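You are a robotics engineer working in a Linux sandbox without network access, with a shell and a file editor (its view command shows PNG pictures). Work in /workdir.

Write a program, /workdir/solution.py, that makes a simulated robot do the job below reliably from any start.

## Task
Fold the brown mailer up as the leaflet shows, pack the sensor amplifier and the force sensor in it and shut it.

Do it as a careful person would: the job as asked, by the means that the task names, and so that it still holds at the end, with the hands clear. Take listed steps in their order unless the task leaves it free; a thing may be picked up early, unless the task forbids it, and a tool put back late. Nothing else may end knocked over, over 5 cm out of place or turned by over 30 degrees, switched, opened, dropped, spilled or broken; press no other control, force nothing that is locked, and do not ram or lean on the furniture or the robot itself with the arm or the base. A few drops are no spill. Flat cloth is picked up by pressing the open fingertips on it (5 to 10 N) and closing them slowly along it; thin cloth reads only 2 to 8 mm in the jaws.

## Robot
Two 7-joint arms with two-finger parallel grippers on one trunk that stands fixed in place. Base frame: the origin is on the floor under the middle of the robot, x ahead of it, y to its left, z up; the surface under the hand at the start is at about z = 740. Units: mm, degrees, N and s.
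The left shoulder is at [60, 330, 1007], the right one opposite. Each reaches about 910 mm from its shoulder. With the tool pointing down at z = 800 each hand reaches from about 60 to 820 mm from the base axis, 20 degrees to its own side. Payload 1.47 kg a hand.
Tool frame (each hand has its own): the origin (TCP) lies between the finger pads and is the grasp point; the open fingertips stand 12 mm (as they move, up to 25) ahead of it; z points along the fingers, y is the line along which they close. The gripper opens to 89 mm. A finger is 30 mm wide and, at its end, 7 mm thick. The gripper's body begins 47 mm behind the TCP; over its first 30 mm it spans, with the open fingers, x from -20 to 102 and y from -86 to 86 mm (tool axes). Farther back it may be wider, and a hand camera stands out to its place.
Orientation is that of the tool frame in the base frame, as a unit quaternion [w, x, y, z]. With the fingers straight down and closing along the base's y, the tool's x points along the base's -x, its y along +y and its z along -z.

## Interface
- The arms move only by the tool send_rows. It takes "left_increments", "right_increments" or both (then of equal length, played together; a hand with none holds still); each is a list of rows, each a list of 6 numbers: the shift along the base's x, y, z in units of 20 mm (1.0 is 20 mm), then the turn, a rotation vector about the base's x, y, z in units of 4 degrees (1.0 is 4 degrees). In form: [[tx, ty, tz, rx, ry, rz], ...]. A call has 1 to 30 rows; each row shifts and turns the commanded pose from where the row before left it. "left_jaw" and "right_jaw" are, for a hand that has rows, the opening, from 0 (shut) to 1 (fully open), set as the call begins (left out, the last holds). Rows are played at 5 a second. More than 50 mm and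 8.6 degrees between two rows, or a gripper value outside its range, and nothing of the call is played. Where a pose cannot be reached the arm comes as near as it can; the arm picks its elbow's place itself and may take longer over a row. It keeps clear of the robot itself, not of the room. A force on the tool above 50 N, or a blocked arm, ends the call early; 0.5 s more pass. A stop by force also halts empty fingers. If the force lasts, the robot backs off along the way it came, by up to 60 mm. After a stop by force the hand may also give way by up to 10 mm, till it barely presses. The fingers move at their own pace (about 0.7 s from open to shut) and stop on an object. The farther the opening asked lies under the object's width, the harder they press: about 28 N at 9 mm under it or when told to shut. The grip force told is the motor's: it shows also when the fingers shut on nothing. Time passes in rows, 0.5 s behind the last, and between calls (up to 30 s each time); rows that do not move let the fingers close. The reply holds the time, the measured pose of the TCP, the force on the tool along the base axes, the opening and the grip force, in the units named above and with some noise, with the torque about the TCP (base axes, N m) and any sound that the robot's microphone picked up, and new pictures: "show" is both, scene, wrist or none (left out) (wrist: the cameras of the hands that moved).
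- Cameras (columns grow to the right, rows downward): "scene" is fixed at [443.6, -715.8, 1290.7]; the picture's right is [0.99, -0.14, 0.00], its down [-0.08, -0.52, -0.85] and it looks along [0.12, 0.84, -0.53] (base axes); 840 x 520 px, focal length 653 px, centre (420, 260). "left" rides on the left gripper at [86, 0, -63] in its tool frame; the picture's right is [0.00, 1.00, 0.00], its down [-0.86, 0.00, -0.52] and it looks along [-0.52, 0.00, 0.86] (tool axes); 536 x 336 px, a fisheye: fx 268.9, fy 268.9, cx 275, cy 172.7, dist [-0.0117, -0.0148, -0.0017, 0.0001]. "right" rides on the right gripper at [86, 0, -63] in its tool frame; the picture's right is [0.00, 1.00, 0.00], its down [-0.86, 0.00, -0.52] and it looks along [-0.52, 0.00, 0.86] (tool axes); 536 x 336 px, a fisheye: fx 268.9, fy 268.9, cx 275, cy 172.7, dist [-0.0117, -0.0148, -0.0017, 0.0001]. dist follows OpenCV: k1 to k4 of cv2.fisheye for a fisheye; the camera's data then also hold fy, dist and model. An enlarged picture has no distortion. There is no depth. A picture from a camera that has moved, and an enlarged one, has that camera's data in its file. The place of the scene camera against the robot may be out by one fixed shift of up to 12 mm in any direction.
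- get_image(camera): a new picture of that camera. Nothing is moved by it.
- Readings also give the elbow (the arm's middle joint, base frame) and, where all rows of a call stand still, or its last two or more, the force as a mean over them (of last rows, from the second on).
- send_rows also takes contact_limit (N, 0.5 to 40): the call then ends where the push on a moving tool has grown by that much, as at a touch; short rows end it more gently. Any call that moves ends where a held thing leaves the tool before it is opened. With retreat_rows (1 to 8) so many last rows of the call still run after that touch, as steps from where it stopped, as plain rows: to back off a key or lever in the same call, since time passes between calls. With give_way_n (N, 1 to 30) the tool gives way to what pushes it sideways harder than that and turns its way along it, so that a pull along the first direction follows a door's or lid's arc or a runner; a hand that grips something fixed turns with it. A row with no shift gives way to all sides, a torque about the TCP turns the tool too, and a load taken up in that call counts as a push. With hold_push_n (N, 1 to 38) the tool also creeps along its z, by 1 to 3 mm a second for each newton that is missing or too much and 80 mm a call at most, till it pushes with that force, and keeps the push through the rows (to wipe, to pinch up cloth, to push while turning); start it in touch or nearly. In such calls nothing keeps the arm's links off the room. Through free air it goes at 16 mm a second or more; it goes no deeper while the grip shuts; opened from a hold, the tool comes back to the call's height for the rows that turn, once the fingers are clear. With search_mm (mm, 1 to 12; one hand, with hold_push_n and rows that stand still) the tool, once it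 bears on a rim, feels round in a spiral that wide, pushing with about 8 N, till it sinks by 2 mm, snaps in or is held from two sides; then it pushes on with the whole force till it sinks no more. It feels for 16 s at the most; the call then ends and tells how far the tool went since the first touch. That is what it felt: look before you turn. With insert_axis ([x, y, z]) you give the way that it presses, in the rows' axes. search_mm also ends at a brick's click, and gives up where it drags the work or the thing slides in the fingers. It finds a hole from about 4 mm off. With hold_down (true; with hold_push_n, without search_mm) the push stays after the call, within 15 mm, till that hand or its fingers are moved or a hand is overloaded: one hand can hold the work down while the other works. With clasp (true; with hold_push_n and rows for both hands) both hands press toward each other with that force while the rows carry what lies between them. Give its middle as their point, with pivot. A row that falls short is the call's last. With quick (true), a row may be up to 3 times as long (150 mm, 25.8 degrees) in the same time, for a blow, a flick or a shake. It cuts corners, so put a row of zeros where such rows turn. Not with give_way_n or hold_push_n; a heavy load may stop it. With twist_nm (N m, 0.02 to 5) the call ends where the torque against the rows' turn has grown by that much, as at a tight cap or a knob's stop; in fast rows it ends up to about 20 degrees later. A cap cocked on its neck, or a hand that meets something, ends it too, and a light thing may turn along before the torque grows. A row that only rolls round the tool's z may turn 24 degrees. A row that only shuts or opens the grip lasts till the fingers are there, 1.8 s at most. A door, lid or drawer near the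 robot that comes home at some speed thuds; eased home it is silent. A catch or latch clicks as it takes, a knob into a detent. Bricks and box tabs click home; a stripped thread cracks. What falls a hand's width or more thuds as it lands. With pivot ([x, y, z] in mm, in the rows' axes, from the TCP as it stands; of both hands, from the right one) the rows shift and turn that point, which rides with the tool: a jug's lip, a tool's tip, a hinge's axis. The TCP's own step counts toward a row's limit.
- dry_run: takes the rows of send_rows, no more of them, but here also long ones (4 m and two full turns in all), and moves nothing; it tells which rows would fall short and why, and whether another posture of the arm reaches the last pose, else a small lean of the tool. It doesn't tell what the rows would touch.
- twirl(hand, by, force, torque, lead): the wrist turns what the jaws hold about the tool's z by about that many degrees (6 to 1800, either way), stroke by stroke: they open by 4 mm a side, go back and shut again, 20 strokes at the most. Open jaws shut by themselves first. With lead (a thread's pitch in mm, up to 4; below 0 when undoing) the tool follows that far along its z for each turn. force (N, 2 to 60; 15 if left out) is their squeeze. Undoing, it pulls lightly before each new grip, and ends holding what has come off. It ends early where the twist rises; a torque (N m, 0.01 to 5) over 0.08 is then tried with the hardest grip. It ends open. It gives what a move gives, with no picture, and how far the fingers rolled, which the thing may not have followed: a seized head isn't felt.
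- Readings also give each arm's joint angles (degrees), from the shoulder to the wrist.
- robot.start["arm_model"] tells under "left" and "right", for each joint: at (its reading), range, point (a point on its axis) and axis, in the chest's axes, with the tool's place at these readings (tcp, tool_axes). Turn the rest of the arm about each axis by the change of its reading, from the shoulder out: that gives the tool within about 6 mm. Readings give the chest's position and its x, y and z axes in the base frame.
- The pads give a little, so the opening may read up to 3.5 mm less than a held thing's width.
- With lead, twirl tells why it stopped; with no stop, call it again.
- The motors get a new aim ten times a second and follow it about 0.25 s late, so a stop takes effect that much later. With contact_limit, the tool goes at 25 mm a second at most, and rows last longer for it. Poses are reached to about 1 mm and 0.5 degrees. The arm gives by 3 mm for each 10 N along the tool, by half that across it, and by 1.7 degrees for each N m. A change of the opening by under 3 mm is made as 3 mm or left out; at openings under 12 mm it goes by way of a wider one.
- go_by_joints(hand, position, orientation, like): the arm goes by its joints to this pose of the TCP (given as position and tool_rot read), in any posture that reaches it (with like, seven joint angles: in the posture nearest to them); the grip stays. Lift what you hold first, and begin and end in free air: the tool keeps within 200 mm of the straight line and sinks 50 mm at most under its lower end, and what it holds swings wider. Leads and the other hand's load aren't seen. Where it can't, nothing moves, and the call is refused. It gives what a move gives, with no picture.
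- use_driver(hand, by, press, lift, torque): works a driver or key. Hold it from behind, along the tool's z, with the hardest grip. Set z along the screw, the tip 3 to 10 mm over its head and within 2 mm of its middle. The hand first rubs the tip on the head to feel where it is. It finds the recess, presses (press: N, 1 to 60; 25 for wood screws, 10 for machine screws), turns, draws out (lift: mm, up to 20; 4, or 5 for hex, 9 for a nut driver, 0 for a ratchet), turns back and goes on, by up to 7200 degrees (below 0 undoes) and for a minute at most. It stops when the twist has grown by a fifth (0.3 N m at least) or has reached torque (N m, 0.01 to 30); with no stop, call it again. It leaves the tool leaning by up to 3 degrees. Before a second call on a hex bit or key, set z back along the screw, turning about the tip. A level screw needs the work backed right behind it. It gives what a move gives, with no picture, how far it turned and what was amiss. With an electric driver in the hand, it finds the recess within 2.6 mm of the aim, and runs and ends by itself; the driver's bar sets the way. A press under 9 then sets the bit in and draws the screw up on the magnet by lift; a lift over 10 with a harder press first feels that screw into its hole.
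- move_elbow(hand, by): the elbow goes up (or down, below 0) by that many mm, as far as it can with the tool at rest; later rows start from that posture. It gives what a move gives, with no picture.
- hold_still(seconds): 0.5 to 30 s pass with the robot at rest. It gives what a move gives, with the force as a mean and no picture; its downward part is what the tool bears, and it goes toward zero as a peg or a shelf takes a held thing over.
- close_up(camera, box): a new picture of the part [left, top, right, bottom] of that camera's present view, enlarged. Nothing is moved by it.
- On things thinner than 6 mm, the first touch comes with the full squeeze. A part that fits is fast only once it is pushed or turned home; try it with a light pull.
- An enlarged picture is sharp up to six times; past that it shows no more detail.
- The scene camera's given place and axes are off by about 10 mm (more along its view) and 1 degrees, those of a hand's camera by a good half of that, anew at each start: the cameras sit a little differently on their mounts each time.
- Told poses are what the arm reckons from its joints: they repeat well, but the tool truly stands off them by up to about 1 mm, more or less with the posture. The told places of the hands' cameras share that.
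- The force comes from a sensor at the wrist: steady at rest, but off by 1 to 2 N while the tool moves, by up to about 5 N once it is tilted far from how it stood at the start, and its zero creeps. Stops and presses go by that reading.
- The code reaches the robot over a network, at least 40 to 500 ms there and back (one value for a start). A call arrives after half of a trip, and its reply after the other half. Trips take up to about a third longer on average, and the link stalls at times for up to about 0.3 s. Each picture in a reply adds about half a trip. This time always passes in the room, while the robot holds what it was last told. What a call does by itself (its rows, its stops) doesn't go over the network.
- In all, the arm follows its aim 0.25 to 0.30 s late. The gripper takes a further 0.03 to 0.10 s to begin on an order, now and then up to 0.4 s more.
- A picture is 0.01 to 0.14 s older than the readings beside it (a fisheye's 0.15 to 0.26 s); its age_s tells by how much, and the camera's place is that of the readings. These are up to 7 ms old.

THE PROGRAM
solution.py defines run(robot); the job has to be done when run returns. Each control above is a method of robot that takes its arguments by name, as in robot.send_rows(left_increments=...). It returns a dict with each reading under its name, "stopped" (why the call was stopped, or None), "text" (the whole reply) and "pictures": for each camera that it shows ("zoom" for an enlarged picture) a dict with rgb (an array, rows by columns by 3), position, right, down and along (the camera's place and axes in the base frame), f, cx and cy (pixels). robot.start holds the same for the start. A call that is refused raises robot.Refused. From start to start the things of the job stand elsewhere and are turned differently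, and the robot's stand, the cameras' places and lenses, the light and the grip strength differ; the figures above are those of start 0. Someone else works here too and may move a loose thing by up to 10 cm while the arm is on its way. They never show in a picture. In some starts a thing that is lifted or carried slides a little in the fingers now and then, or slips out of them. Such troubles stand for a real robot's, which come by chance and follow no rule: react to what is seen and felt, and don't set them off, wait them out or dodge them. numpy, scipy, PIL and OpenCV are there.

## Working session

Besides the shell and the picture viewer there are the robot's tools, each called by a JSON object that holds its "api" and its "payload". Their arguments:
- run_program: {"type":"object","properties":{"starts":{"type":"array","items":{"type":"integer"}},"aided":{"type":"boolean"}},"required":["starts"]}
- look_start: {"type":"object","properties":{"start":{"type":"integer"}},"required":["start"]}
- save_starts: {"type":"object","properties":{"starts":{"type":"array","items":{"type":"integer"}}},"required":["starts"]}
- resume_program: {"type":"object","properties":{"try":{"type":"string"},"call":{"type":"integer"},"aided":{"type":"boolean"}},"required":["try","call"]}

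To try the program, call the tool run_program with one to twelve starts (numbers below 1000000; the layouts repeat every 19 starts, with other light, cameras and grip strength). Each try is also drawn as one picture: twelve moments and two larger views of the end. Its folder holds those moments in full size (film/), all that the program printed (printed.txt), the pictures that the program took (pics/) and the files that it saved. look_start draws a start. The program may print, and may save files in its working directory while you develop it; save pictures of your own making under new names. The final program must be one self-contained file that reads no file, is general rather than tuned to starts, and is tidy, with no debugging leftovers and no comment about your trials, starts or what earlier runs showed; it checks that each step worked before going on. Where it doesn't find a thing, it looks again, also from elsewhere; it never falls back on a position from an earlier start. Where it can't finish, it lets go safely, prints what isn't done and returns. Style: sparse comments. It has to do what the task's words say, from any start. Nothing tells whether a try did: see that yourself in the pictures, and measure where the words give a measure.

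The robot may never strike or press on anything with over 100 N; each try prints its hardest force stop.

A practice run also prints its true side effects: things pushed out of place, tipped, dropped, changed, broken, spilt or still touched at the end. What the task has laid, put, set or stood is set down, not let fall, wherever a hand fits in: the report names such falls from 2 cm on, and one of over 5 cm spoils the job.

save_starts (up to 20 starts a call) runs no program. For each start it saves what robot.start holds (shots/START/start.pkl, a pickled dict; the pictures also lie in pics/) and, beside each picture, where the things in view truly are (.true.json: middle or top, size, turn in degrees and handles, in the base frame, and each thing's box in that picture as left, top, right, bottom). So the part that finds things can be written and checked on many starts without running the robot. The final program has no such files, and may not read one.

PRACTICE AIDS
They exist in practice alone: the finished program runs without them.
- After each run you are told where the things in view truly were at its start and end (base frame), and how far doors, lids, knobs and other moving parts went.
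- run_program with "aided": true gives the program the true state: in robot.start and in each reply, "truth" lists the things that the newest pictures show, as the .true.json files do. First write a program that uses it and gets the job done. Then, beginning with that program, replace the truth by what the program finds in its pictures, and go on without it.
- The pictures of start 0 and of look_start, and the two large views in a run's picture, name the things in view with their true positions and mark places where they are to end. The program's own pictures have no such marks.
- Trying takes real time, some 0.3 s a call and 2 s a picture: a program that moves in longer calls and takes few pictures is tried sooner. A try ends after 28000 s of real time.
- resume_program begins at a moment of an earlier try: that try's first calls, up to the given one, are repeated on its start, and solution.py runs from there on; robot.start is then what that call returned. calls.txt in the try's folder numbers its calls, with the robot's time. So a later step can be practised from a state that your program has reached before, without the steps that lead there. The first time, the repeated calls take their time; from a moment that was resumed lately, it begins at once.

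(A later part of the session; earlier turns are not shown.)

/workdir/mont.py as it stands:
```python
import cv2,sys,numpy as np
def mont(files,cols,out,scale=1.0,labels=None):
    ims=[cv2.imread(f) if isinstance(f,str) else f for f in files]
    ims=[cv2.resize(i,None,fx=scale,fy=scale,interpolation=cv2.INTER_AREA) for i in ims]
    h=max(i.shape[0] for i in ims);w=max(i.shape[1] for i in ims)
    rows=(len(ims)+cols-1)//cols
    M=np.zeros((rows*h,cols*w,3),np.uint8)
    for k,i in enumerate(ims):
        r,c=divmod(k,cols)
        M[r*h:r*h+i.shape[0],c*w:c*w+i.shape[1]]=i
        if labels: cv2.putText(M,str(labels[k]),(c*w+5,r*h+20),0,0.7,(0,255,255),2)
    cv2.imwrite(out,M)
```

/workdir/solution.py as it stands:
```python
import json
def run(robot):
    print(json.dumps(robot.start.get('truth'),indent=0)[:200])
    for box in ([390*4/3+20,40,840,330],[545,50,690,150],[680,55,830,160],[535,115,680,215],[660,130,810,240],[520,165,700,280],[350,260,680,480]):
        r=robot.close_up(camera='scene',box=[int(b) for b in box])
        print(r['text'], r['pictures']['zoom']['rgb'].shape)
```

{"api": "run_program", "payload": {"starts": [11], "aided": true}}

```text
start 11: the program ran to its end; ended at 2 s after 7 calls; force stops 0; side effects: none; picture: runs/002_start11/film.png
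truly, at the start (base frame, mm): brown mailer middle [491.0, -58.0, 741.0], turned -91.0 degrees; sensor amplifier middle [613.0, 186.0, 748.0], turned 150.0 degrees; brown mailer inside top [495.0, -58.0, 742.0], turned -91.0 degrees; force sensor middle [622.0, -273.0, 749.0], turned -30.0 degrees; brown mailer right inner wall middle [488.0, -230.0, 741.0], turned to -0.0 degrees (shut 90.0, open 0.0); brown mailer right wall top middle [489.0, -199.0, 741.0], turned to -0.0 degrees (shut 90.0, open 0.0); brown mailer right back ear middle [563.0, -158.0, 741.0], turned to 0.0 degrees (shut 90.0, open 0.0); holder base middle [578.0, 550.0, 806.0], turned -90.0 degrees; brown mailer right lid wing middle [639.0, -154.0, 741.0], turned to 0.0 degrees (shut 90.0, open 0.0); brown mailer right outer wall middle [489.0, -168.0, 741.0], turned to -0.0 degrees (shut 90.0, open 0.0); brown mailer right front ear middle [416.0, -155.0, 741.0], turned to -0.0 degrees (shut 90.0, open 0.0); brown mailer back wall middle [566.0, -59.0, 741.0], turned to -0.0 degrees (shut 90.0, open 0.0); brown mailer lid middle [640.0, -61.0, 741.0], turned to -0.0 degrees (shut 90.0, open 0.0); brown mailer tuck flap middle [711.0, -62.0, 741.0], turned to -0.0 degrees (shut 90.0, open 0.0); red bridge middle [528.0, 380.0, 745.0], turned -75.0 degrees; brown mailer front wall middle [416.0, -57.0, 741.0], turned to 0.0 degrees (shut 90.0, open 0.0)
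truly, at the end (base frame, mm): brown mailer middle [491.0, -58.0, 741.0], turned -91.0 degrees; sensor amplifier middle [613.0, 186.0, 748.0], turned 150.0 degrees; brown mailer inside top [495.0, -58.0, 742.0], turned -91.0 degrees; force sensor middle [622.0, -273.0, 749.0], turned -30.0 degrees; brown mailer right inner wall middle [488.0, -230.0, 741.0], turned to -0.0 degrees (shut 90.0, open 0.0); brown mailer right wall top middle [489.0, -199.0, 741.0], turned to -0.0 degrees (shut 90.0, open 0.0); brown mailer right back ear middle [563.0, -158.0, 741.0], turned to 0.0 degrees (shut 90.0, open 0.0); holder base middle [578.0, 550.0, 806.0], turned -90.0 degrees; brown mailer right lid wing middle [639.0, -154.0, 741.0], turned to 0.0 degrees (shut 90.0, open 0.0); brown mailer right outer wall middle [489.0, -168.0, 741.0], turned to -0.0 degrees (shut 90.0, open 0.0); brown mailer right front ear middle [416.0, -155.0, 741.0], turned to -0.0 degrees (shut 90.0, open 0.0); brown mailer back wall middle [566.0, -59.0, 741.0], turned to -0.0 degrees (shut 90.0, open 0.0); brown mailer lid middle [640.0, -61.0, 741.0], turned to -0.0 degrees (shut 90.0, open 0.0); brown mailer tuck flap middle [711.0, -62.0, 741.0], turned to -0.0 degrees (shut 90.0, open 0.0); red bridge middle [528.0, 380.0, 745.0], turned -75.0 degrees; brown mailer front wall middle [416.0, -57.0, 741.0], turned to 0.0 degrees (shut 90.0, open 0.0)
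truly, parts that move: brown mailer right inner wall turns from 90 (shut) to 0 (open) degrees: -0 at the start, -0 to -0 on the way, -0 at the end; brown mailer right wall top turns from 90 (shut) to 0 (open) degrees: -0 at the start, -0 to -0 on the way, -0 at the end; brown mailer right back ear turns from 90 (shut) to 0 (open) degrees: 0 at the start, 0 to 0 on the way, 0 at the end; brown mailer right lid wing turns from 90 (shut) to 0 (open) degrees: 0 at the start, 0 to 0 on the way, 0 at the end; brown mailer right outer wall turns from 90 (shut) to 0 (open) degrees: -0 at the start, -0 to -0 on the way, -0 at the end; brown mailer right front ear turns from 90 (shut) to 0 (open) degrees: -0 at the start, -0 to -0 on the way, -0 at the end; brown mailer back wall turns from 90 (shut) to 0 (open) degrees: -0 at the start, -0 to -0 on the way, -0 at the end; brown mailer lid turns from 90 (shut) to 0 (open) degrees: -0 at the start, -0 to -0 on the way, -0 at the end
[
{
"name": "brown mailer",
"centre": [
491.0,
-58.0,
741.0
],
"size": [
161.0,
92.0,
2.0
],
"yaw": -91.0,
"tilt": 0,
"foot_top_z": [
740.0,
742.0
]
},
{
"name": "sensor amplifier",
"centre": [
613.0,
1.79 times; it has an f, cx and cy of its own (520, 840, 3)
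5.20 times; it has an f, cx and cy of its own (520, 840, 3)
4.95 times; it has an f, cx and cy of its own (520, 840, 3)
5.20 times; it has an f, cx and cy of its own (520, 840, 3)
4.73 times; it has an f, cx and cy of its own (520, 840, 3)
4.52 times; it has an f, cx and cy of its own (520, 840, 3)
2.36 times; it has an f, cx and cy of its own (520, 840, 3)
```

```bash
cd /workdir; ls -R runs/002_start11; cat runs/002_start11/calls.txt; python3 -c "
from mont import *
import glob
f=sorted(glob.glob('runs/002_start11/pics/*zoom.png'));print(f)
mont(f[1:5],2,'v/a.png',1)
"
```

```text
runs/002_start11:
calls.txt
film
film.png
pics
printed.txt
solution.py

runs/002_start11/film:
00_0s.png
01_0s.png
02_0s.png
03_0s.png
04_0s.png
05_0s.png
06_2s.png
07_2s.png
08_2s.png
09_2s.png
10_2s.png
11_2s.png

runs/002_start11/pics:
000_left.json
000_left.png
000_right.json
000_right.png
000_scene.json
000_scene.png
001_zoom.json
001_zoom.png
002_zoom.json
002_zoom.png
003_zoom.json
003_zoom.png
004_zoom.json
004_zoom.png
005_zoom.json
005_zoom.png
006_zoom.json
006_zoom.png
007_zoom.json
007_zoom.png
1 0.1 s close_up
2 0.4 s close_up
3 0.7 s close_up
4 0.9 s close_up
5 1.2 s close_up
6 1.5 s close_up
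7 1.8 s close_up
['runs/002_start11/pics/001_zoom.png', 'runs/002_start11/pics/002_zoom.png', 'runs/002_start11/pics/003_zoom.png', 'runs/002_start11/pics/004_zoom.png', 'runs/002_start11/pics/005_zoom.png', 'runs/002_start11/pics/006_zoom.png', 'runs/002_start11/pics/007_zoom.png']
```

View /workdir/v/a.png

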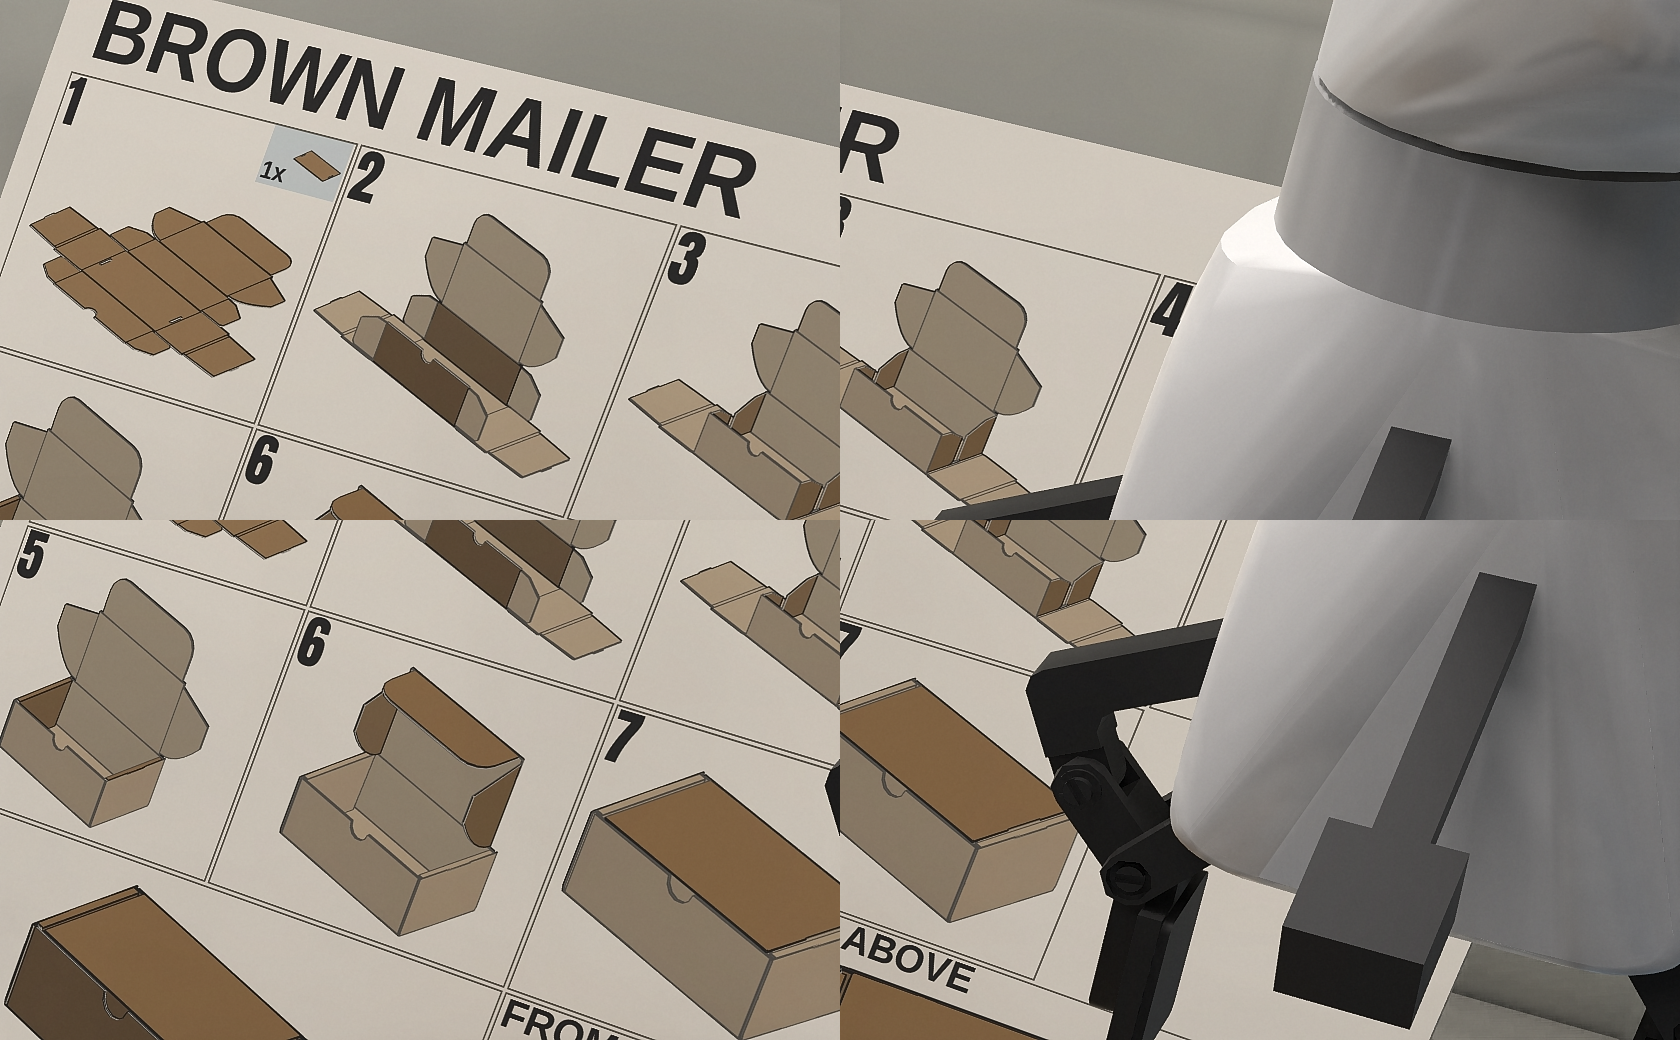

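```bash
cd /workdir; cat > geo.py <<'E'
import json,numpy as np,collections
D=collections.defaultdict(list)
for i in range(19):
    T={}
    for c in ['scene','left','right']:
        for t in json.load(open(f'shots/{i}/pics/000_{c}.true.json'))['things']: T[t['name']]=t
    m=T['brown mailer'];c=np.array(m['centre']);a=np.radians(m['yaw']+90)
    # refine angle by pivots
    R=np.array([[np.cos(a),np.sin(a),0],[-np.sin(a),np.cos(a),0],[0,0,1]])
    for n,t in T.items():
        if n.startswith('brown mailer '):
            for k in ['centre','pivot','top']:
                if k in t: D[n,k].append(R@(np.array(t[k])-c))
            if 'handles' in t: D[n,'h'].append(R@(np.array(t['handles'][0])-c))
            if 'axis' in t: D[n,'axis'].append(R@np.array(t['axis']))
            if 'shut_open' in t: D[n,'so'].append(t['shut_open'])
for k in sorted(D): print(k,len(D[k]),np.round(np.mean(D[k],0),1),np.round(np.std(D[k],0),1))
E
python3 geo.py
```

```text
('brown mailer back wall', 'axis') 8 [-0. -1.  0.] [0. 0. 0.]
('brown mailer back wall', 'centre') 8 [75.2 -0.1  0. ] [0.3 0.5 0. ]
('brown mailer back wall', 'pivot') 8 [46.2 -0.1  0. ] [0.3 0.6 0. ]
('brown mailer back wall', 'so') 8 [90.  0.] [0. 0.]
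('brown mailer front wall', 'axis') 15 [-0.  1.  0.] [0. 0. 0.]
('brown mailer front wall', 'centre') 15 [-74.6  -0.2   0. ] [0.4 0.5 0. ]
('brown mailer front wall', 'pivot') 15 [-46.  -0.   0.] [0.3 0.5 0. ]
('brown mailer front wall', 'so') 15 [90.  0.] [0. 0.]
('brown mailer inside', 'top') 19 [ 4.1 -0.   1. ] [0.4 0.5 0. ]
('brown mailer left back ear', 'axis') 10 [1. 0. 0.] [0. 0. 0.]
('brown mailer left back ear', 'centre') 10 [73.4 98.2  0. ] [0.5 0.7 0. ]
('brown mailer left back ear', 'h') 10 [ 69.6 112.2   0. ] [0.8 0.6 0. ]
('brown mailer left back ear', 'pivot') 10 [75.4 78.3  0. ] [0.6 0.7 0. ]
('brown mailer left back ear', 'so') 10 [90.  0.] [0. 0.]
('brown mailer left front ear', 'axis') 15 [1. 0. 0.] [0. 0. 0.]
('brown mailer left front ear', 'centre') 15 [-73.3  98.2   0. ] [0.8 0.6 0. ]
('brown mailer left front ear', 'h') 15 [-69.7 112.2   0. ] [0.7 0.4 0. ]
('brown mailer left front ear', 'pivot') 15 [-75.6  78.3   0. ] [0.5 0.6 0. ]
('brown mailer left front ear', 'so') 15 [90.  0.] [0. 0.]
('brown mailer left inner wall', 'axis') 15 [1. 0. 0.] [0. 0. 0.]
('brown mailer left inner wall', 'centre') 15 [-1.00e-01  1.72e+02  0.00e+00] [1.2 0.5 0. ]
('brown mailer left inner wall', 'h') 15 [ -0.  192.8   0. ] [1.3 0.5 0. ]
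('brown mailer left inner wall', 'pivot') 15 [ -0.  143.5   0. ] [0.9 0.4 0. ]
('brown mailer left inner wall', 'so') 15 [90.  0.] [0. 0.]
('brown mailer left lid wing', 'axis') 6 [ 1. -0.  0.] [0. 0. 0.]
('brown mailer left lid wing', 'centre') 6 [149.6  93.6   0. ] [0.5 0.9 0. ]
('brown mailer left lid wing', 'h') 6 [157.9 114.4   0. ] [0.7 1.1 0. ]
('brown mailer left lid wing', 'pivot') 6 [148.1  72.3   0. ] [0.5 1.2 0. ]
('brown mailer left lid wing', 'so') 6 [90.  0.] [0. 0.]
('brown mailer left outer wall', 'axis') 15 [1. 0. 0.] [0. 0. 0.]
('brown mailer left outer wall', 'centre') 15 [-1.000e-01  1.101e+02  0.000e+00] [0.7 0.4 0. ]
('brown mailer left outer wall', 'pivot') 15 [-0.1 80.6  0. ] [0.7 0.4 0. ]
('brown mailer left outer wall', 'so') 15 [90.  0.] [0. 0.]
('brown mailer left wall top', 'axis') 15 [1. 0. 0.] [0. 0. 0.]
('brown mailer left wall top', 'centre') 15 [-1.000e-01  1.413e+02  0.000e+00] [1.  0.4 0. ]
('brown mailer left wall top', 'pivot') 15 [-1.000e-01  1.388e+02  0.000e+00] [1.  0.4 0. ]
('brown mailer left wall top', 'so') 15 [90.  0.] [0. 0.]
('brown mailer lid', 'axis') 4 [ 0. -1.  0.] [0. 0. 0.]
('brown mailer lid', 'centre') 4 [ 1.488e+02 -1.000e-01  0.000e+00] [0.1 0.4 0. ]
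('brown mailer lid', 'pivot') 4 [104.2  -0.    0. ] [0.3 0.6 0. ]
('brown mailer lid', 'so') 4 [90.  0.] [0. 0.]
('brown mailer right back ear', 'axis') 12 [-1.  0.  0.] [0. 0. 0.]
('brown mailer right back ear', 'centre') 12 [ 73.1 -98.3   0. ] [0.5 0.6 0. ]
('brown mailer right back ear', 'h') 12 [  69.4 -112.4    0. ] [0.7 0.5 0. ]
('brown mailer right back ear', 'pivot') 12 [ 75.4 -78.5   0. ] [0.5 0.6 0. ]
('brown mailer right back ear', 'so') 12 [90.  0.] [0. 0.]
('brown mailer right front ear', 'axis') 15 [-1.  0.  0.] [0. 0. 0.]
('brown mailer right front ear', 'centre') 15 [-73.1 -98.3   0. ] [0.7 0.5 0. ]
('brown mailer right front ear', 'h') 15 [ -69.5 -112.4    0. ] [0.7 0.5 0. ]
('brown mailer right front ear', 'pivot') 15 [-75.6 -78.4   0. ] [0.5 0.6 0. ]
('brown mailer right front ear', 'so') 15 [90.  0.] [0. 0.]
('brown mailer right inner wall', 'axis') 15 [-1.  0.  0.] [0. 0. 0.]
('brown mailer right inner wall', 'centre') 15 [  -0.2 -171.9    0. ] [0.8 0.3 0. ]
('brown mailer right inner wall', 'h') 15 [-1.000e-01 -1.929e+02  0.000e+00] [0.9 0.3 0. ]
('brown mailer right inner wall', 'pivot') 15 [-1.000e-01 -1.437e+02  0.000e+00] [0.7 0.3 0. ]
('brown mailer right inner wall', 'so') 15 [90.  0.] [0. 0.]
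('brown mailer right lid wing', 'axis') 8 [-1.  0.  0.] [0. 0. 0.]
('brown mailer right lid wing', 'centre') 8 [149.5 -93.6   0. ] [0.5 1.  0. ]
('brown mailer right lid wing', 'h') 8 [ 158.1 -114.5    0. ] [0.6 0.9 0. ]
('brown mailer right lid wing', 'pivot') 8 [148.2 -72.5   0. ] [0.4 0.9 0. ]
('brown mailer right lid wing', 'so') 8 [90.  0.] [0. 0.]
('brown mailer right outer wall', 'axis') 16 [-1.  0.  0.] [0. 0. 0.]
('brown mailer right outer wall', 'centre') 16 [   0. -110.    0.] [0.7 0.5 0. ]
('brown mailer right outer wall', 'pivot') 16 [ -0.1 -80.8   0. ] [0.6 0.4 0. ]
('brown mailer right outer wall', 'so') 16 [90.  0.] [0. 0.]
('brown mailer right wall top', 'axis') 16 [-1.  0.  0.] [0. 0. 0.]
('brown mailer right wall top', 'centre') 16 [  -0.  -141.4    0. ] [0.8 0.5 0. ]
('brown mailer right wall top', 'pivot') 16 [  -0.2 -138.9    0. ] [0.8 0.4 0. ]
('brown mailer right wall top', 'so') 16 [90.  0.] [0. 0.]
('brown mailer tuck flap', 'axis') 1 [-0. -1.  0.] [0. 0. 0.]
('brown mailer tuck flap', 'centre') 1 [ 2.2e+02 -2.0e-01  0.0e+00] [0. 0. 0.]
('brown mailer tuck flap', 'h') 1 [2.38e+02 2.00e-01 0.00e+00] [0. 0. 0.]
('brown mailer tuck flap', 'pivot') 1 [194.    0.4   0. ] [0. 0. 0.]
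('brown mailer tuck flap', 'so') 1 [90.  0.] [0. 0.]
```

View /workdir/runs/002_start11/pics/007_zoom.png

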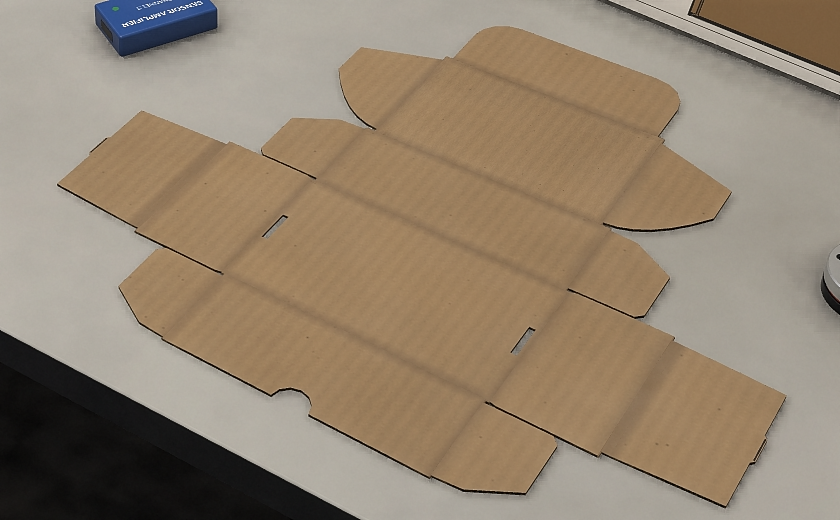

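View /workdir/runs/002_start11/film.png

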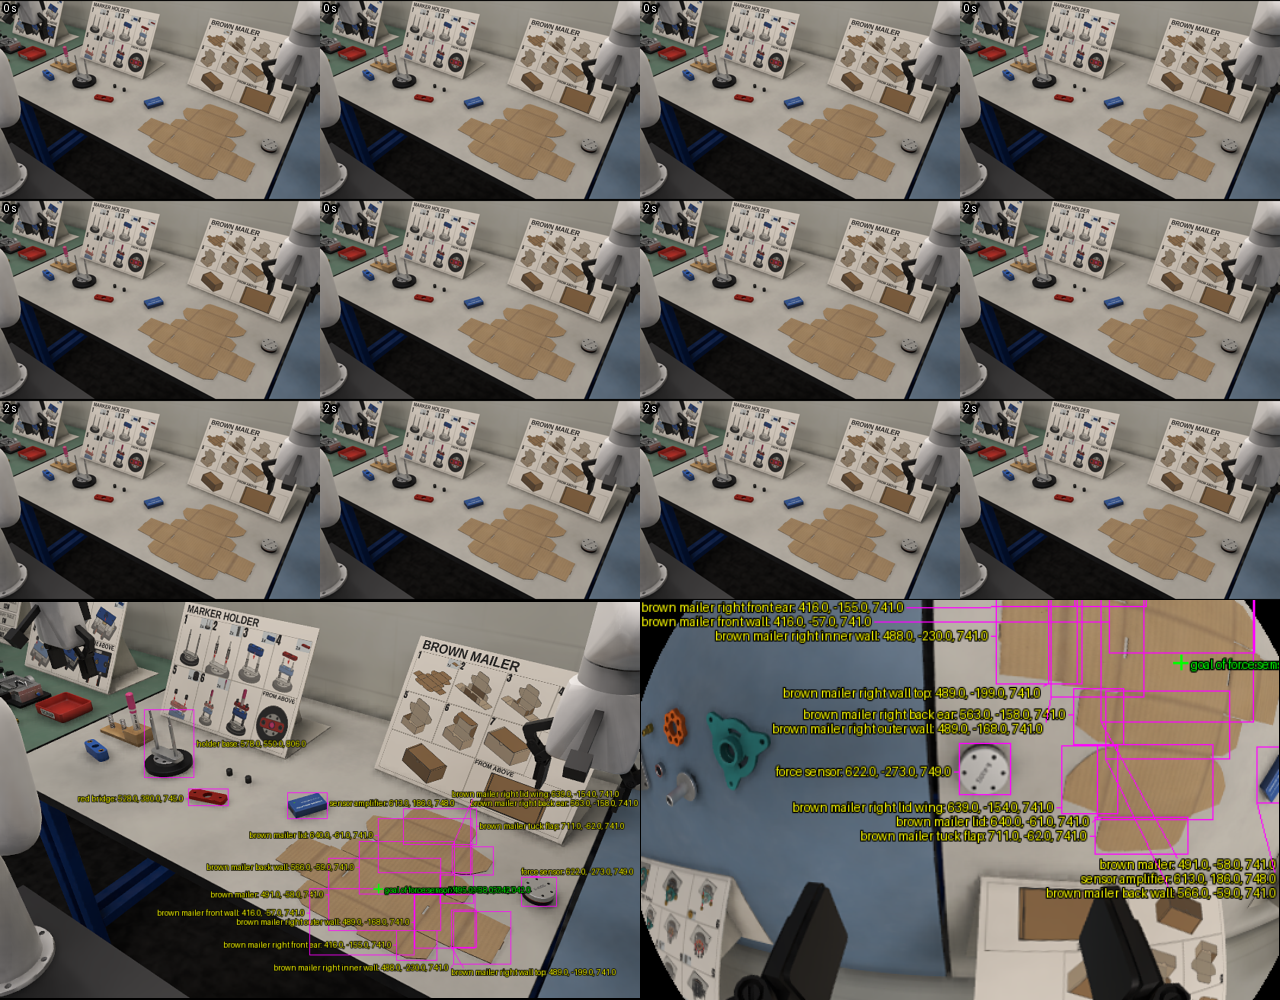

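```bash
cd /workdir
cat > dev.py <<'E'
import json
import numpy as np
from scipy.spatial.transform import Rotation as Rot, Slerp
np.set_printoptions(precision=1, suppress=True, linewidth=200)
HANDS = ('left', 'right')
R0 = np.diag([-1.0, 1.0, -1.0])
def rot(axis, deg):
    axis = np.array(axis, float)
    return Rot.from_rotvec(axis / np.linalg.norm(axis) * np.radians(deg)).as_matrix()
def rz(d): return rot([0, 0, 1], d)
def down(yaw=0, lean=0, toward=0):
    t = np.radians(toward)
    return rot([-np.sin(t), np.cos(t), 0], lean) @ rz(yaw) @ R0
def tipz(w): return -29.8 + 55 * np.cos(np.arcsin((w / 2 - 9) / 55))
def qmat(q): return Rot.from_quat([q[1], q[2], q[3], q[0]]).as_matrix()
class Bot:
    def __init__(s, robot):
        s.r = robot; s.st = dict(robot.start)
        s.cmd = {h: s.meas(h) for h in HANDS}
        s.truth = {}
        s.o = np.array([0, 0, 740.0]); s.B = np.eye(3)
        s.note(robot.start)
    def note(s, rep):
        for k, v in rep.items():
            if k not in ('pictures', 'truth'): s.st[k] = v
        for t in rep.get('truth') or []: s.truth[t['name']] = t
        return rep
    def frame(s):
        m = s.truth['brown mailer']
        s.o = np.array([m['centre'][0], m['centre'][1], 740.0]); s.B = rz(m['yaw'] + 90)
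    def meas(s, h): return np.array(s.st[h + '_position'], float), qmat(s.st[h + '_tool_rot'])
    def P(s, p, R, off=(0, 0, 24.5)):
        Rw = s.B @ R
        return s.o + s.B @ np.array(p, float) - Rw @ np.array(off, float), Rw
    def tip(s, h, off=(0, 0, 24.5), cmd=False):
        p, R = s.cmd[h] if cmd else s.meas(h)
        return s.B.T @ (p + R @ np.array(off, float) - s.o)
    def F(s, h): return s.B.T @ np.array(s.st[h + '_ft_force'])
    def rows(s, paths, step, turn):
        n = max(len(p) for p in paths.values())
        cur = {h: s.cmd[h] for h in paths}
        out = {h: [] for h in paths}
        for i in range(n):
            tg = {h: p[min(i, len(p) - 1)] for h, p in paths.items()}
            d = {h: (tg[h][0] - cur[h][0], Rot.from_matrix(tg[h][1] @ cur[h][1].T).as_rotvec(degrees=True)) for h in paths}
            k = max(1, int(np.ceil(max(max(np.linalg.norm(a) / step, np.linalg.norm(b) / turn) for a, b in d.values()) - 1e-6)))
            for h in paths: out[h] += [list(np.r_[d[h][0] / 20, d[h][1] / 4] / k)] * k
            cur = tg
        return out
    def go(s, left=None, right=None, step=30, turn=8, lj=None, rj=None, **kw):
        paths = {h: (p if isinstance(p, list) else [p]) for h, p in (('left', left), ('right', right)) if p is not None}
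        jaws = {h: j for h, j in (('left', lj), ('right', rj)) if j is not None}
        for h in jaws: paths.setdefault(h, [s.cmd[h]])
        rows = s.rows(paths, step, turn)
        n = len(next(iter(rows.values())))
        for i in range(0, n, 30):
            a = {h + '_increments': [[float(x) for x in r] for r in rows[h][i:i + 30]] for h in rows}
            a.update({h + '_jaw': min(1, j / 89) for h, j in jaws.items()})
            rep = s.note(s.r.send_rows(**a, **kw))
            if rep['stopped']:
                print('STOP', rep['stopped'])
                for h in rows: s.cmd[h] = s.meas(h)
                return rep
        for h in paths:
            s.cmd[h] = paths[h][-1]
            e = np.linalg.norm(s.meas(h)[0] - s.cmd[h][0])
            if e > 5: print('SHORT', h, round(e, 1), [l for l in rep['text'].split('\n') if ':' not in l[:24]])
        return rep
    def shift(s, h, d):
        return s.cmd[h][0] + s.B @ np.array(d, float), s.cmd[h][1]
    def show(s, tag=''):
        print(tag, 't=%.1f' % s.st['clock'], *['%s tip %s F %s w %.1f |' % (h[0].upper(), s.tip(h), s.F(h), s.st[h + '_gripper_width']) for h in HANDS])
    def zoom(s, p=(0, 0, 30), r=150, cam='scene'):
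        c = SCENE.setdefault('c', s.r.start['pictures']['scene'] if 'scene' in (s.r.start.get('pictures') or {}) else None) or s.r.get_image(camera='scene')['pictures']['scene']
        SCENE['c'] = c
        d = s.o + s.B @ np.array(p, float) - c['position']; z = d @ c['along']
        x = c['cx'] + c['f'] * (d @ c['right']) / z; y = c['cy'] + c['f'] * (d @ c['down']) / z
        k = c['f'] * r / z
        box = [max(0, x - k), max(0, y - k * .62), min(840, x + k), min(520, y + k * .62)]
        rep = s.note(s.r.close_up(camera='scene', box=[int(b) for b in box]))
        s.angles(rep)
        return rep
    def angles(s, rep):
        T = rep.get('truth') or []
        print('   ', ', '.join('%s %.0f' % (t['name'][13:], t['now']) for t in T if 'now' in t), *[(t['centre'], t['yaw'], t['tilt']) for t in T if t['name'] == 'brown mailer'])
SCENE = {}
E
cat > e1.py <<'E'
def run(robot):
    b=Bot(robot); b.frame()
    rep=b.go(right=b.P((-20,-200,150),down(0)),left=b.P((0,150,200),down(0)),lj=0)
    print(rep['text'])
    b.zoom((-20,-200,230),160)
    b.go(right=b.P((-20,-200,150),down(90)))
    b.zoom((-20,-200,230),160)
    b.go(rj=0)
    b.zoom((-20,-200,200),100)
    b.go(right=b.P((-90,-170,10),down(0)))
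    b.show()
    rep=b.go(right=b.shift('right',(0,0,-15)),step=1,contact_limit=2)
    print(rep['text']); b.show()
    for i in range(3):
        b.go(right=b.shift('right',(0,0,0))); b.show()
    for i in range(4):
        b.go(right=b.shift('right',(0,0,-0.5))); b.show()
    for i in range(6):
        b.go(right=b.shift('right',(0,0,0.5))); b.show()
    b.go(right=b.shift('right',(0,0,8)))
    b.go(right=b.P((0,-170,10),down(0)))
    rep=b.go(right=b.shift('right',(0,0,-15)),step=1,contact_limit=2);b.show()
    for i in range(4):
        b.go(right=b.shift('right',(0,0,-0.5))); b.show()
    for i in range(6):
        b.go(right=b.shift('right',(0,0,0.5))); b.show()
    b.go(right=b.shift('right',(0,0,30)))
E
cat dev.py e1.py > solution.py
```

```text
(no output)
```

{"api": "run_program", "payload": {"starts": [1], "aided": true}}

```text
start 1: the program ran to its end; ended at 37 s after 35 calls; force stops 0; side effects: none; picture: runs/003_start1/film.png
truly, at the start (base frame, mm): brown mailer middle [486.0, -100.0, 741.0], turned -88.0 degrees; sensor amplifier middle [630.0, 66.0, 748.0], turned -7.0 degrees; brown mailer inside top [490.0, -100.0, 742.0], turned -88.0 degrees; force sensor middle [676.0, -336.0, 749.0], turned 129.0 degrees; brown mailer left inner wall middle [481.0, 71.0, 741.0], turned to -0.0 degrees (shut 90.0, open 0.0); brown mailer left wall top middle [482.0, 41.0, 741.0], turned to -0.0 degrees (shut 90.0, open 0.0); brown mailer left outer wall middle [483.0, 10.0, 741.0], turned to -0.0 degrees (shut 90.0, open 0.0); brown mailer left front ear middle [410.0, -4.0, 741.0], turned to -0.0 degrees (shut 90.0, open 0.0); red bridge middle [478.0, 280.0, 745.0], turned -75.0 degrees; brown mailer right front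 ear middle [416.0, -201.0, 741.0], turned to -0.0 degrees (shut 90.0, open 0.0); end cap middle [573.0, 250.0, 747.0], turned -90.0 degrees; brown mailer left back ear middle [556.0, 0.0, 741.0], turned to 0.0 degrees (shut 90.0, open 0.0); brown mailer right inner wall middle [491.0, -272.0, 741.0], turned to -0.0 degrees (shut 90.0, open 0.0); brown mailer right wall top middle [490.0, -242.0, 741.0], turned to -0.0 degrees (shut 90.0, open 0.0); brown mailer right outer wall middle [489.0, -210.0, 741.0], turned to -0.0 degrees (shut 90.0, open 0.0); end cap middle [573.0, 305.0, 747.0], turned -90.0 degrees
truly, at the end (base frame, mm): brown mailer middle [486.0, -100.0, 741.0], turned -88.0 degrees; sensor amplifier middle [630.0, 66.0, 748.0], turned -7.0 degrees; brown mailer inside top [490.0, -100.0, 742.0], turned -88.0 degrees; force sensor middle [676.0, -336.0, 749.0], turned 129.0 degrees; brown mailer right inner wall middle [491.0, -272.0, 741.0], turned to 0.0 degrees (shut 90.0, open 0.0); brown mailer right wall top middle [490.0, -242.0, 741.0], turned to -0.0 degrees (shut 90.0, open 0.0); brown mailer right outer wall middle [489.0, -210.0, 741.0], turned to -0.0 degrees (shut 90.0, open 0.0); brown mailer right back ear middle [562.0, -196.0, 741.0], turned to -0.0 degrees (shut 90.0, open 0.0); brown mailer right front ear middle [416.0, -201.0, 741.0], turned to 0.0 degrees (shut 90.0, open 0.0); brown mailer right lid wing middle [638.0, -190.0, 741.0], turned to 0.0 degrees (shut 90.0, open 0.0); brown mailer back wall middle [561.0, -98.0, 741.0], turned to -0.0 degrees (shut 90.0, open 0.0); brown mailer front wall middle [411.0, -102.0, 741.0], turned to 0.0 degrees (shut 90.0, open 0.0); brown mailer left wall top middle [482.0, 41.0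, 741.0], turned to -0.0 degrees (shut 90.0, open 0.0); brown mailer left inner wall middle [481.0, 71.0, 741.0], turned to -0.0 degrees (shut 90.0, open 0.0); brown mailer left outer wall middle [483.0, 10.0, 741.0], turned to 0.0 degrees (shut 90.0, open 0.0); brown mailer lid middle [635.0, -96.0, 741.0], turned to 0.0 degrees (shut 90.0, open 0.0)
truly, parts that move: brown mailer left inner wall turns from 90 (shut) to 0 (open) degrees: -0 at the start, -0 to -0 on the way, -0 at the end; brown mailer left wall top turns from 90 (shut) to 0 (open) degrees: -0 at the start, -0 to -0 on the way, -0 at the end; brown mailer left outer wall turns from 90 (shut) to 0 (open) degrees: -0 at the start, -0 to -0 on the way, 0 at the end; brown mailer left front ear turns from 90 (shut) to 0 (open) degrees: -0 at the start, -0 to -0 on the way, -0 at the end; brown mailer right front ear turns from 90 (shut) to 0 (open) degrees: -0 at the start, -0 to -0 on the way, 0 at the end; brown mailer left back ear turns from 90 (shut) to 0 (open) degrees: 0 at the start, 0 to 0 on the way, 0 at the end; brown mailer right inner wall turns from 90 (shut) to 0 (open) degrees: -0 at the start, -0 to -0 on the way, 0 at the end; brown mailer right wall top turns from 90 (shut) to 0 (open) degrees: -0 at the start, -0 to -0 on the way, -0 at the end
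  -0.1] w 0.0 |
 t=16.4 L tip [ -0.1 149.9 200.3] F [-0.  -0.1  0.3] w 0.0 | R tip [ -90.1 -169.9   -0.1] F [-0.6 -0.2  2.7] w 0.0 |
 t=17.3 L tip [ -0.1 149.9 200.3] F [ 0.1 -0.2  0.1] w 0.0 | R tip [ -90.1 -169.8   -0.2] F [-0.5  0.   2.5] w 0.0 |
 t=18.1 L tip [ -0.1 149.9 200.3] F [0.  0.  0.1] w 0.0 | R tip [ -90.1 -169.8   -0.2] F [-1.4 -0.4  4.9] w 0.0 |
 t=18.9 L tip [ -0.1 150.  200.3] F [ 0.2 -0.   0.2] w 0.0 | R tip [ -90.1 -169.8   -0.2] F [-1.3 -0.4  5. ] w 0.0 |
 t=19.7 L tip [ -0.1 149.9 200.3] F [0.  0.1 0.2] w 0.0 | R tip [ -90.1 -169.8   -0.2] F [-0.6 -0.3  2.9] w 0.0 |
 t=20.7 L tip [ -0.1 149.9 200.3] F [-0.1  0.   0.2] w 0.0 | R tip [ -90.1 -169.8   -0.2] F [-0.7 -0.2  2.8] w 0.0 |
 t=21.5 L tip [  0.  149.9 200.2] F [-0.  -0.1  0.2] w 0.0 | R tip [ -90.3 -169.8   -0.1] F [-0.4  0.1  0.5] w 0.0 |
 t=22.3 L tip [  0.  149.9 200.2] F [0.1 0.1 0.3] w 0.0 | R tip [ -90.2 -169.8   -0.1] F [-0.3 -0.3  0.4] w 0.0 |
 t=23.1 L tip [  0.  149.9 200.2] F [0.  0.  0.2] w 0.0 | R tip [ -90.3 -169.7    1. ] F [-0.2  0.1  0.1] w 0.0 |
STOP stopped in row 10 (right hand): the force on the tool changed by as much as was asked; the commanded pose now lies on the row's line, as far along as the tool got
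 t=28.2 L tip [  0.  149.9 200.2] F [0.  0.  0.3] w 0.0 | R tip [   0.4 -169.7    1.8] F [-0.4  0.   0.6] w 0.0 |
 t=29.1 L tip [  0.  149.9 200.2] F [-0.  -0.1  0.3] w 0.0 | R tip [   0.4 -169.7    1.9] F [-0.3  0.1  0.5] w 0.0 |
 t=29.9 L tip [ -0.1 149.9 200.3] F [-0.  -0.1  0.3] w 0.0 | R tip [   0.6 -169.7    1.8] F [-0.4  0.   2.4] w 0.0 |
 t=30.7 L tip [ -0.1 149.9 200.2] F [ 0.1 -0.   0.2] w 0.0 | R tip [   0.6 -169.7    1.7] F [ 0.1 -0.   2.5] w 0.0 |
 t=31.5 L tip [ -0.1 150.  200.3] F [0.  0.  0.3] w 0.0 | R tip [   0.6 -169.7    1.7] F [-0.8 -0.5  4.9] w 0.0 |
 t=32.4 L tip [ -0.1 150.  200.3] F [-0.  -0.2  0.2] w 0.0 | R tip [   0.6 -169.7    1.7] F [-0.9 -0.5  4.9] w 0.0 |
 t=33.2 L tip [ -0.1 149.9 200.3] F [ 0.1 -0.1  0.3] w 0.0 | R tip [   0.6 -169.7    1.7] F [-0.2 -0.1  3. ] w 0.0 |
 t=34.0 L tip [ -0.1 149.9 200.3] F [ 0.1 -0.1  0.3] w 0.0 | R tip [   0.6 -169.7    1.7] F [-0.4 -0.1  3.2] w 0.0 |
 t=34.8 L tip [  0.  149.9 200.2] F [0.  0.  0.2] w 0.0 | R tip [   0.5 -169.7    1.8] F [0.2 0.1 1. ] w 0.0 |
 t=35.7 L tip [  0.  149.9 200.2] F [-0.  -0.1  0.2] w 0.0 | R tip [   0.5 -169.7    1.8] F [-0.2 -0.1  0.6] w 0.0 |
 t=36.5 L tip [  0.  149.9 200.2] F [-0.  -0.2  0.4] w 0.0 | R tip [   0.5 -169.8    3.2] F [-0.2  0.1  0.1] w 0.0 |
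```

```bash
cd /workdir; head -c 3500 runs/003_start1/printed.txt; cat > zm.py <<'E'
import sys,glob
from mont import *
d=sorted(glob.glob('runs/*'))[-1] if len(sys.argv)<2 or sys.argv[1]=='-' else glob.glob('runs/%03d*'%int(sys.argv[1]))[0]
f=[x for x in sorted(glob.glob(d+'/pics/*.png')) if '/000_' not in x]
if len(sys.argv)>4: f=eval('f[%s]'%sys.argv[4]) if ':' in sys.argv[4] else [f[int(i)] for i in sys.argv[4].split(',')]
cols=int(sys.argv[2]) if len(sys.argv)>2 else 3
sc=float(sys.argv[3]) if len(sys.argv)>3 else 0.6
mont(f,cols,'v/a.png',sc,[x.split('/')[-1][:-4] for x in f]);print(d,len(f))
E
python3 zm.py - 2 1
```

```text
clock: 2.0
left_position: [480.7, 49.8, 964.7]
left_tool_rot: [0.002, -0.017, 1.0, 0.0]
left_ft_force: [0.0, 0.1, 0.5]
left_ft_torque: [-0.01, 0.0, -0.01]
left_gripper_width: 0.0
left_grasp_force: 19.9
left_joint angles: [42.6, 7.0, -9.3, 109.1, 1.1, 63.9, -145.2]
left_elbow: [130.1, 277.0, 1291.9]
right_position: [472.7, -301.0, 915.1]
right_tool_rot: [-0.002, -0.017, 1.0, 0.0]
right_ft_force: [0.1, 0.3, 0.3]
right_ft_torque: [-0.03, 0.02, 0.0]
right_gripper_width: 88.9
right_grasp_force: 0.1
right_joint angles: [86.7, -33.0, -75.3, 131.3, -36.0, 63.5, -149.9]
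right_elbow: [102.0, -480.9, 1260.1]
left joints allow a turn about the tool's z of: [30.0, -320.0]
right joints allow a turn about the tool's z of: [350.0, -40.0]
chest position: [-0.1, 0.1, 1007.1]
chest axes: [[1.0, 0.0, 0.0], [0.0, 1.0, -0.0001], [0.0, 0.0001, 1.0]]
    right inner wall -0, right wall top -0, right outer wall -0, right front ear -0, right back ear 0, left wall top -0, left inner wall -0, left outer wall -0, left front ear -0, left back ear 0, right lid wing 0, front wall 0 ([486.0, -100.0, 741.0], -88.0, 0)
    right inner wall -0, right wall top -0, right outer wall -0, right front ear -0, right back ear 0, left wall top -0, left inner wall -0, left outer wall -0, left front ear -0, left back ear 0, right lid wing 0, front wall 0 ([486.0, -100.0, 741.0], -88.0, 0)
    right inner wall -0, right wall top -0, right outer wall -0, right front ear -0, right back ear 0, left wall top -0, left inner wall -0, left outer wall -0, left front ear -0, left back ear 0, right lid wing 0, front wall 0 ([486.0, -100.0, 741.0], -88.0, 0)
 t=9.4 L tip [  0.  149.9 200.2] F [-0.  -0.1  0.1] w 0.0 | R tip [ -90.4 -169.8    9.8] F [-0.1 -0.2  0.4] w 0.0 |
STOP stopped in row 12 (right hand): the force on the tool changed by as much as was asked; the commanded pose now lies on the row's line, as far along as the tool got
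clock: 12.3
left_position: [480.7, 49.8, 964.7]
left_tool_rot: [0.002, -0.017, 1.0, 0.0]
left_ft_force: [0.1, -0.2, 0.2]
left_ft_torque: [0.02, 0.01, 0.0]
left_gripper_width: 0.0
left_grasp_force: 20.5
left_joint angles: [42.5, 6.9, -9.3, 109.1, 1.1, 63.9, -145.2]
left_elbow: [129.8, 277.9, 1292.1]
right_position: [401.8, -272.9, 764.4]
right_tool_rot: [-0.002, 0.289, 0.957, 0.0]
right_ft_force: [-0.3, -0.1, 0.2]
right_ft_torque: [0.01, -0.04, 0.0]
right_gripper_width: 0.0
right_grasp_force: 22.8
right_joint angles: [97.3, -95.9, -88.2, 146.7, -91.5, 96.0, -82.6]
right_elbow: [149.2, -613.1, 978.9]
right joints allow a turn about the tool's z of: [260.0, -90.0]
chest position: [-0.1, 0.1, 1007.1]
chest axes: [[1.0, 0.0, 0.0], [0.0, 1.0, 0.0], [0.0, 0.0, 1.0]]
stopped in row 12 (right hand): the force on the tool changed by as much as was asked; the commanded pose now lies on the row's line, as far along as the tool got
 t=12.3 L tip [  0.  149.9 200.2] F [ 0.1 -0.2  0.2] w 0.0 | R tip [ -90.3 -169.8   -0.1] F [-0.3 -0.1  0.2] w 0.0 |
 t=13.2 L tip [  0.  149.9 200.3] F [ 0.1 -0.1  0.3] w 0.0 | R tip [ -90.2 -169.8   -0.1] F [-0.2  0.   0. ] w 0.0 |
 t=14.0 L tip [  0.  149.9 200.2] F [ 0.1 -0.   0.2] w 0.0 | R tip [ -90.2 -169.8   -0.1] F [-0.1  0.1  0.2] w 0.0 |
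 t=14.8 L tip [  0.  149.9 200.2] F [ 0.1 -0.1  0.1] w 0.0 | R tip [ -90.2 -169.8   -0.1] F [-0.3 -0.2  0.3] w 0.0 |
 t=15.6 L tip [  0.  149.9 200.3] F [-0.  -0.1  0.2] w 0.0 | R tip [ -90.2 -169.8   -0.1] F [-0.1  0.  -0.1] w 0.0 |
 t=16.4 L tip [ -0.1 149.9 200.3] F [-0.  -0.1  0.3] w 0.0 | R tip [ -runs/003_start1 3
```

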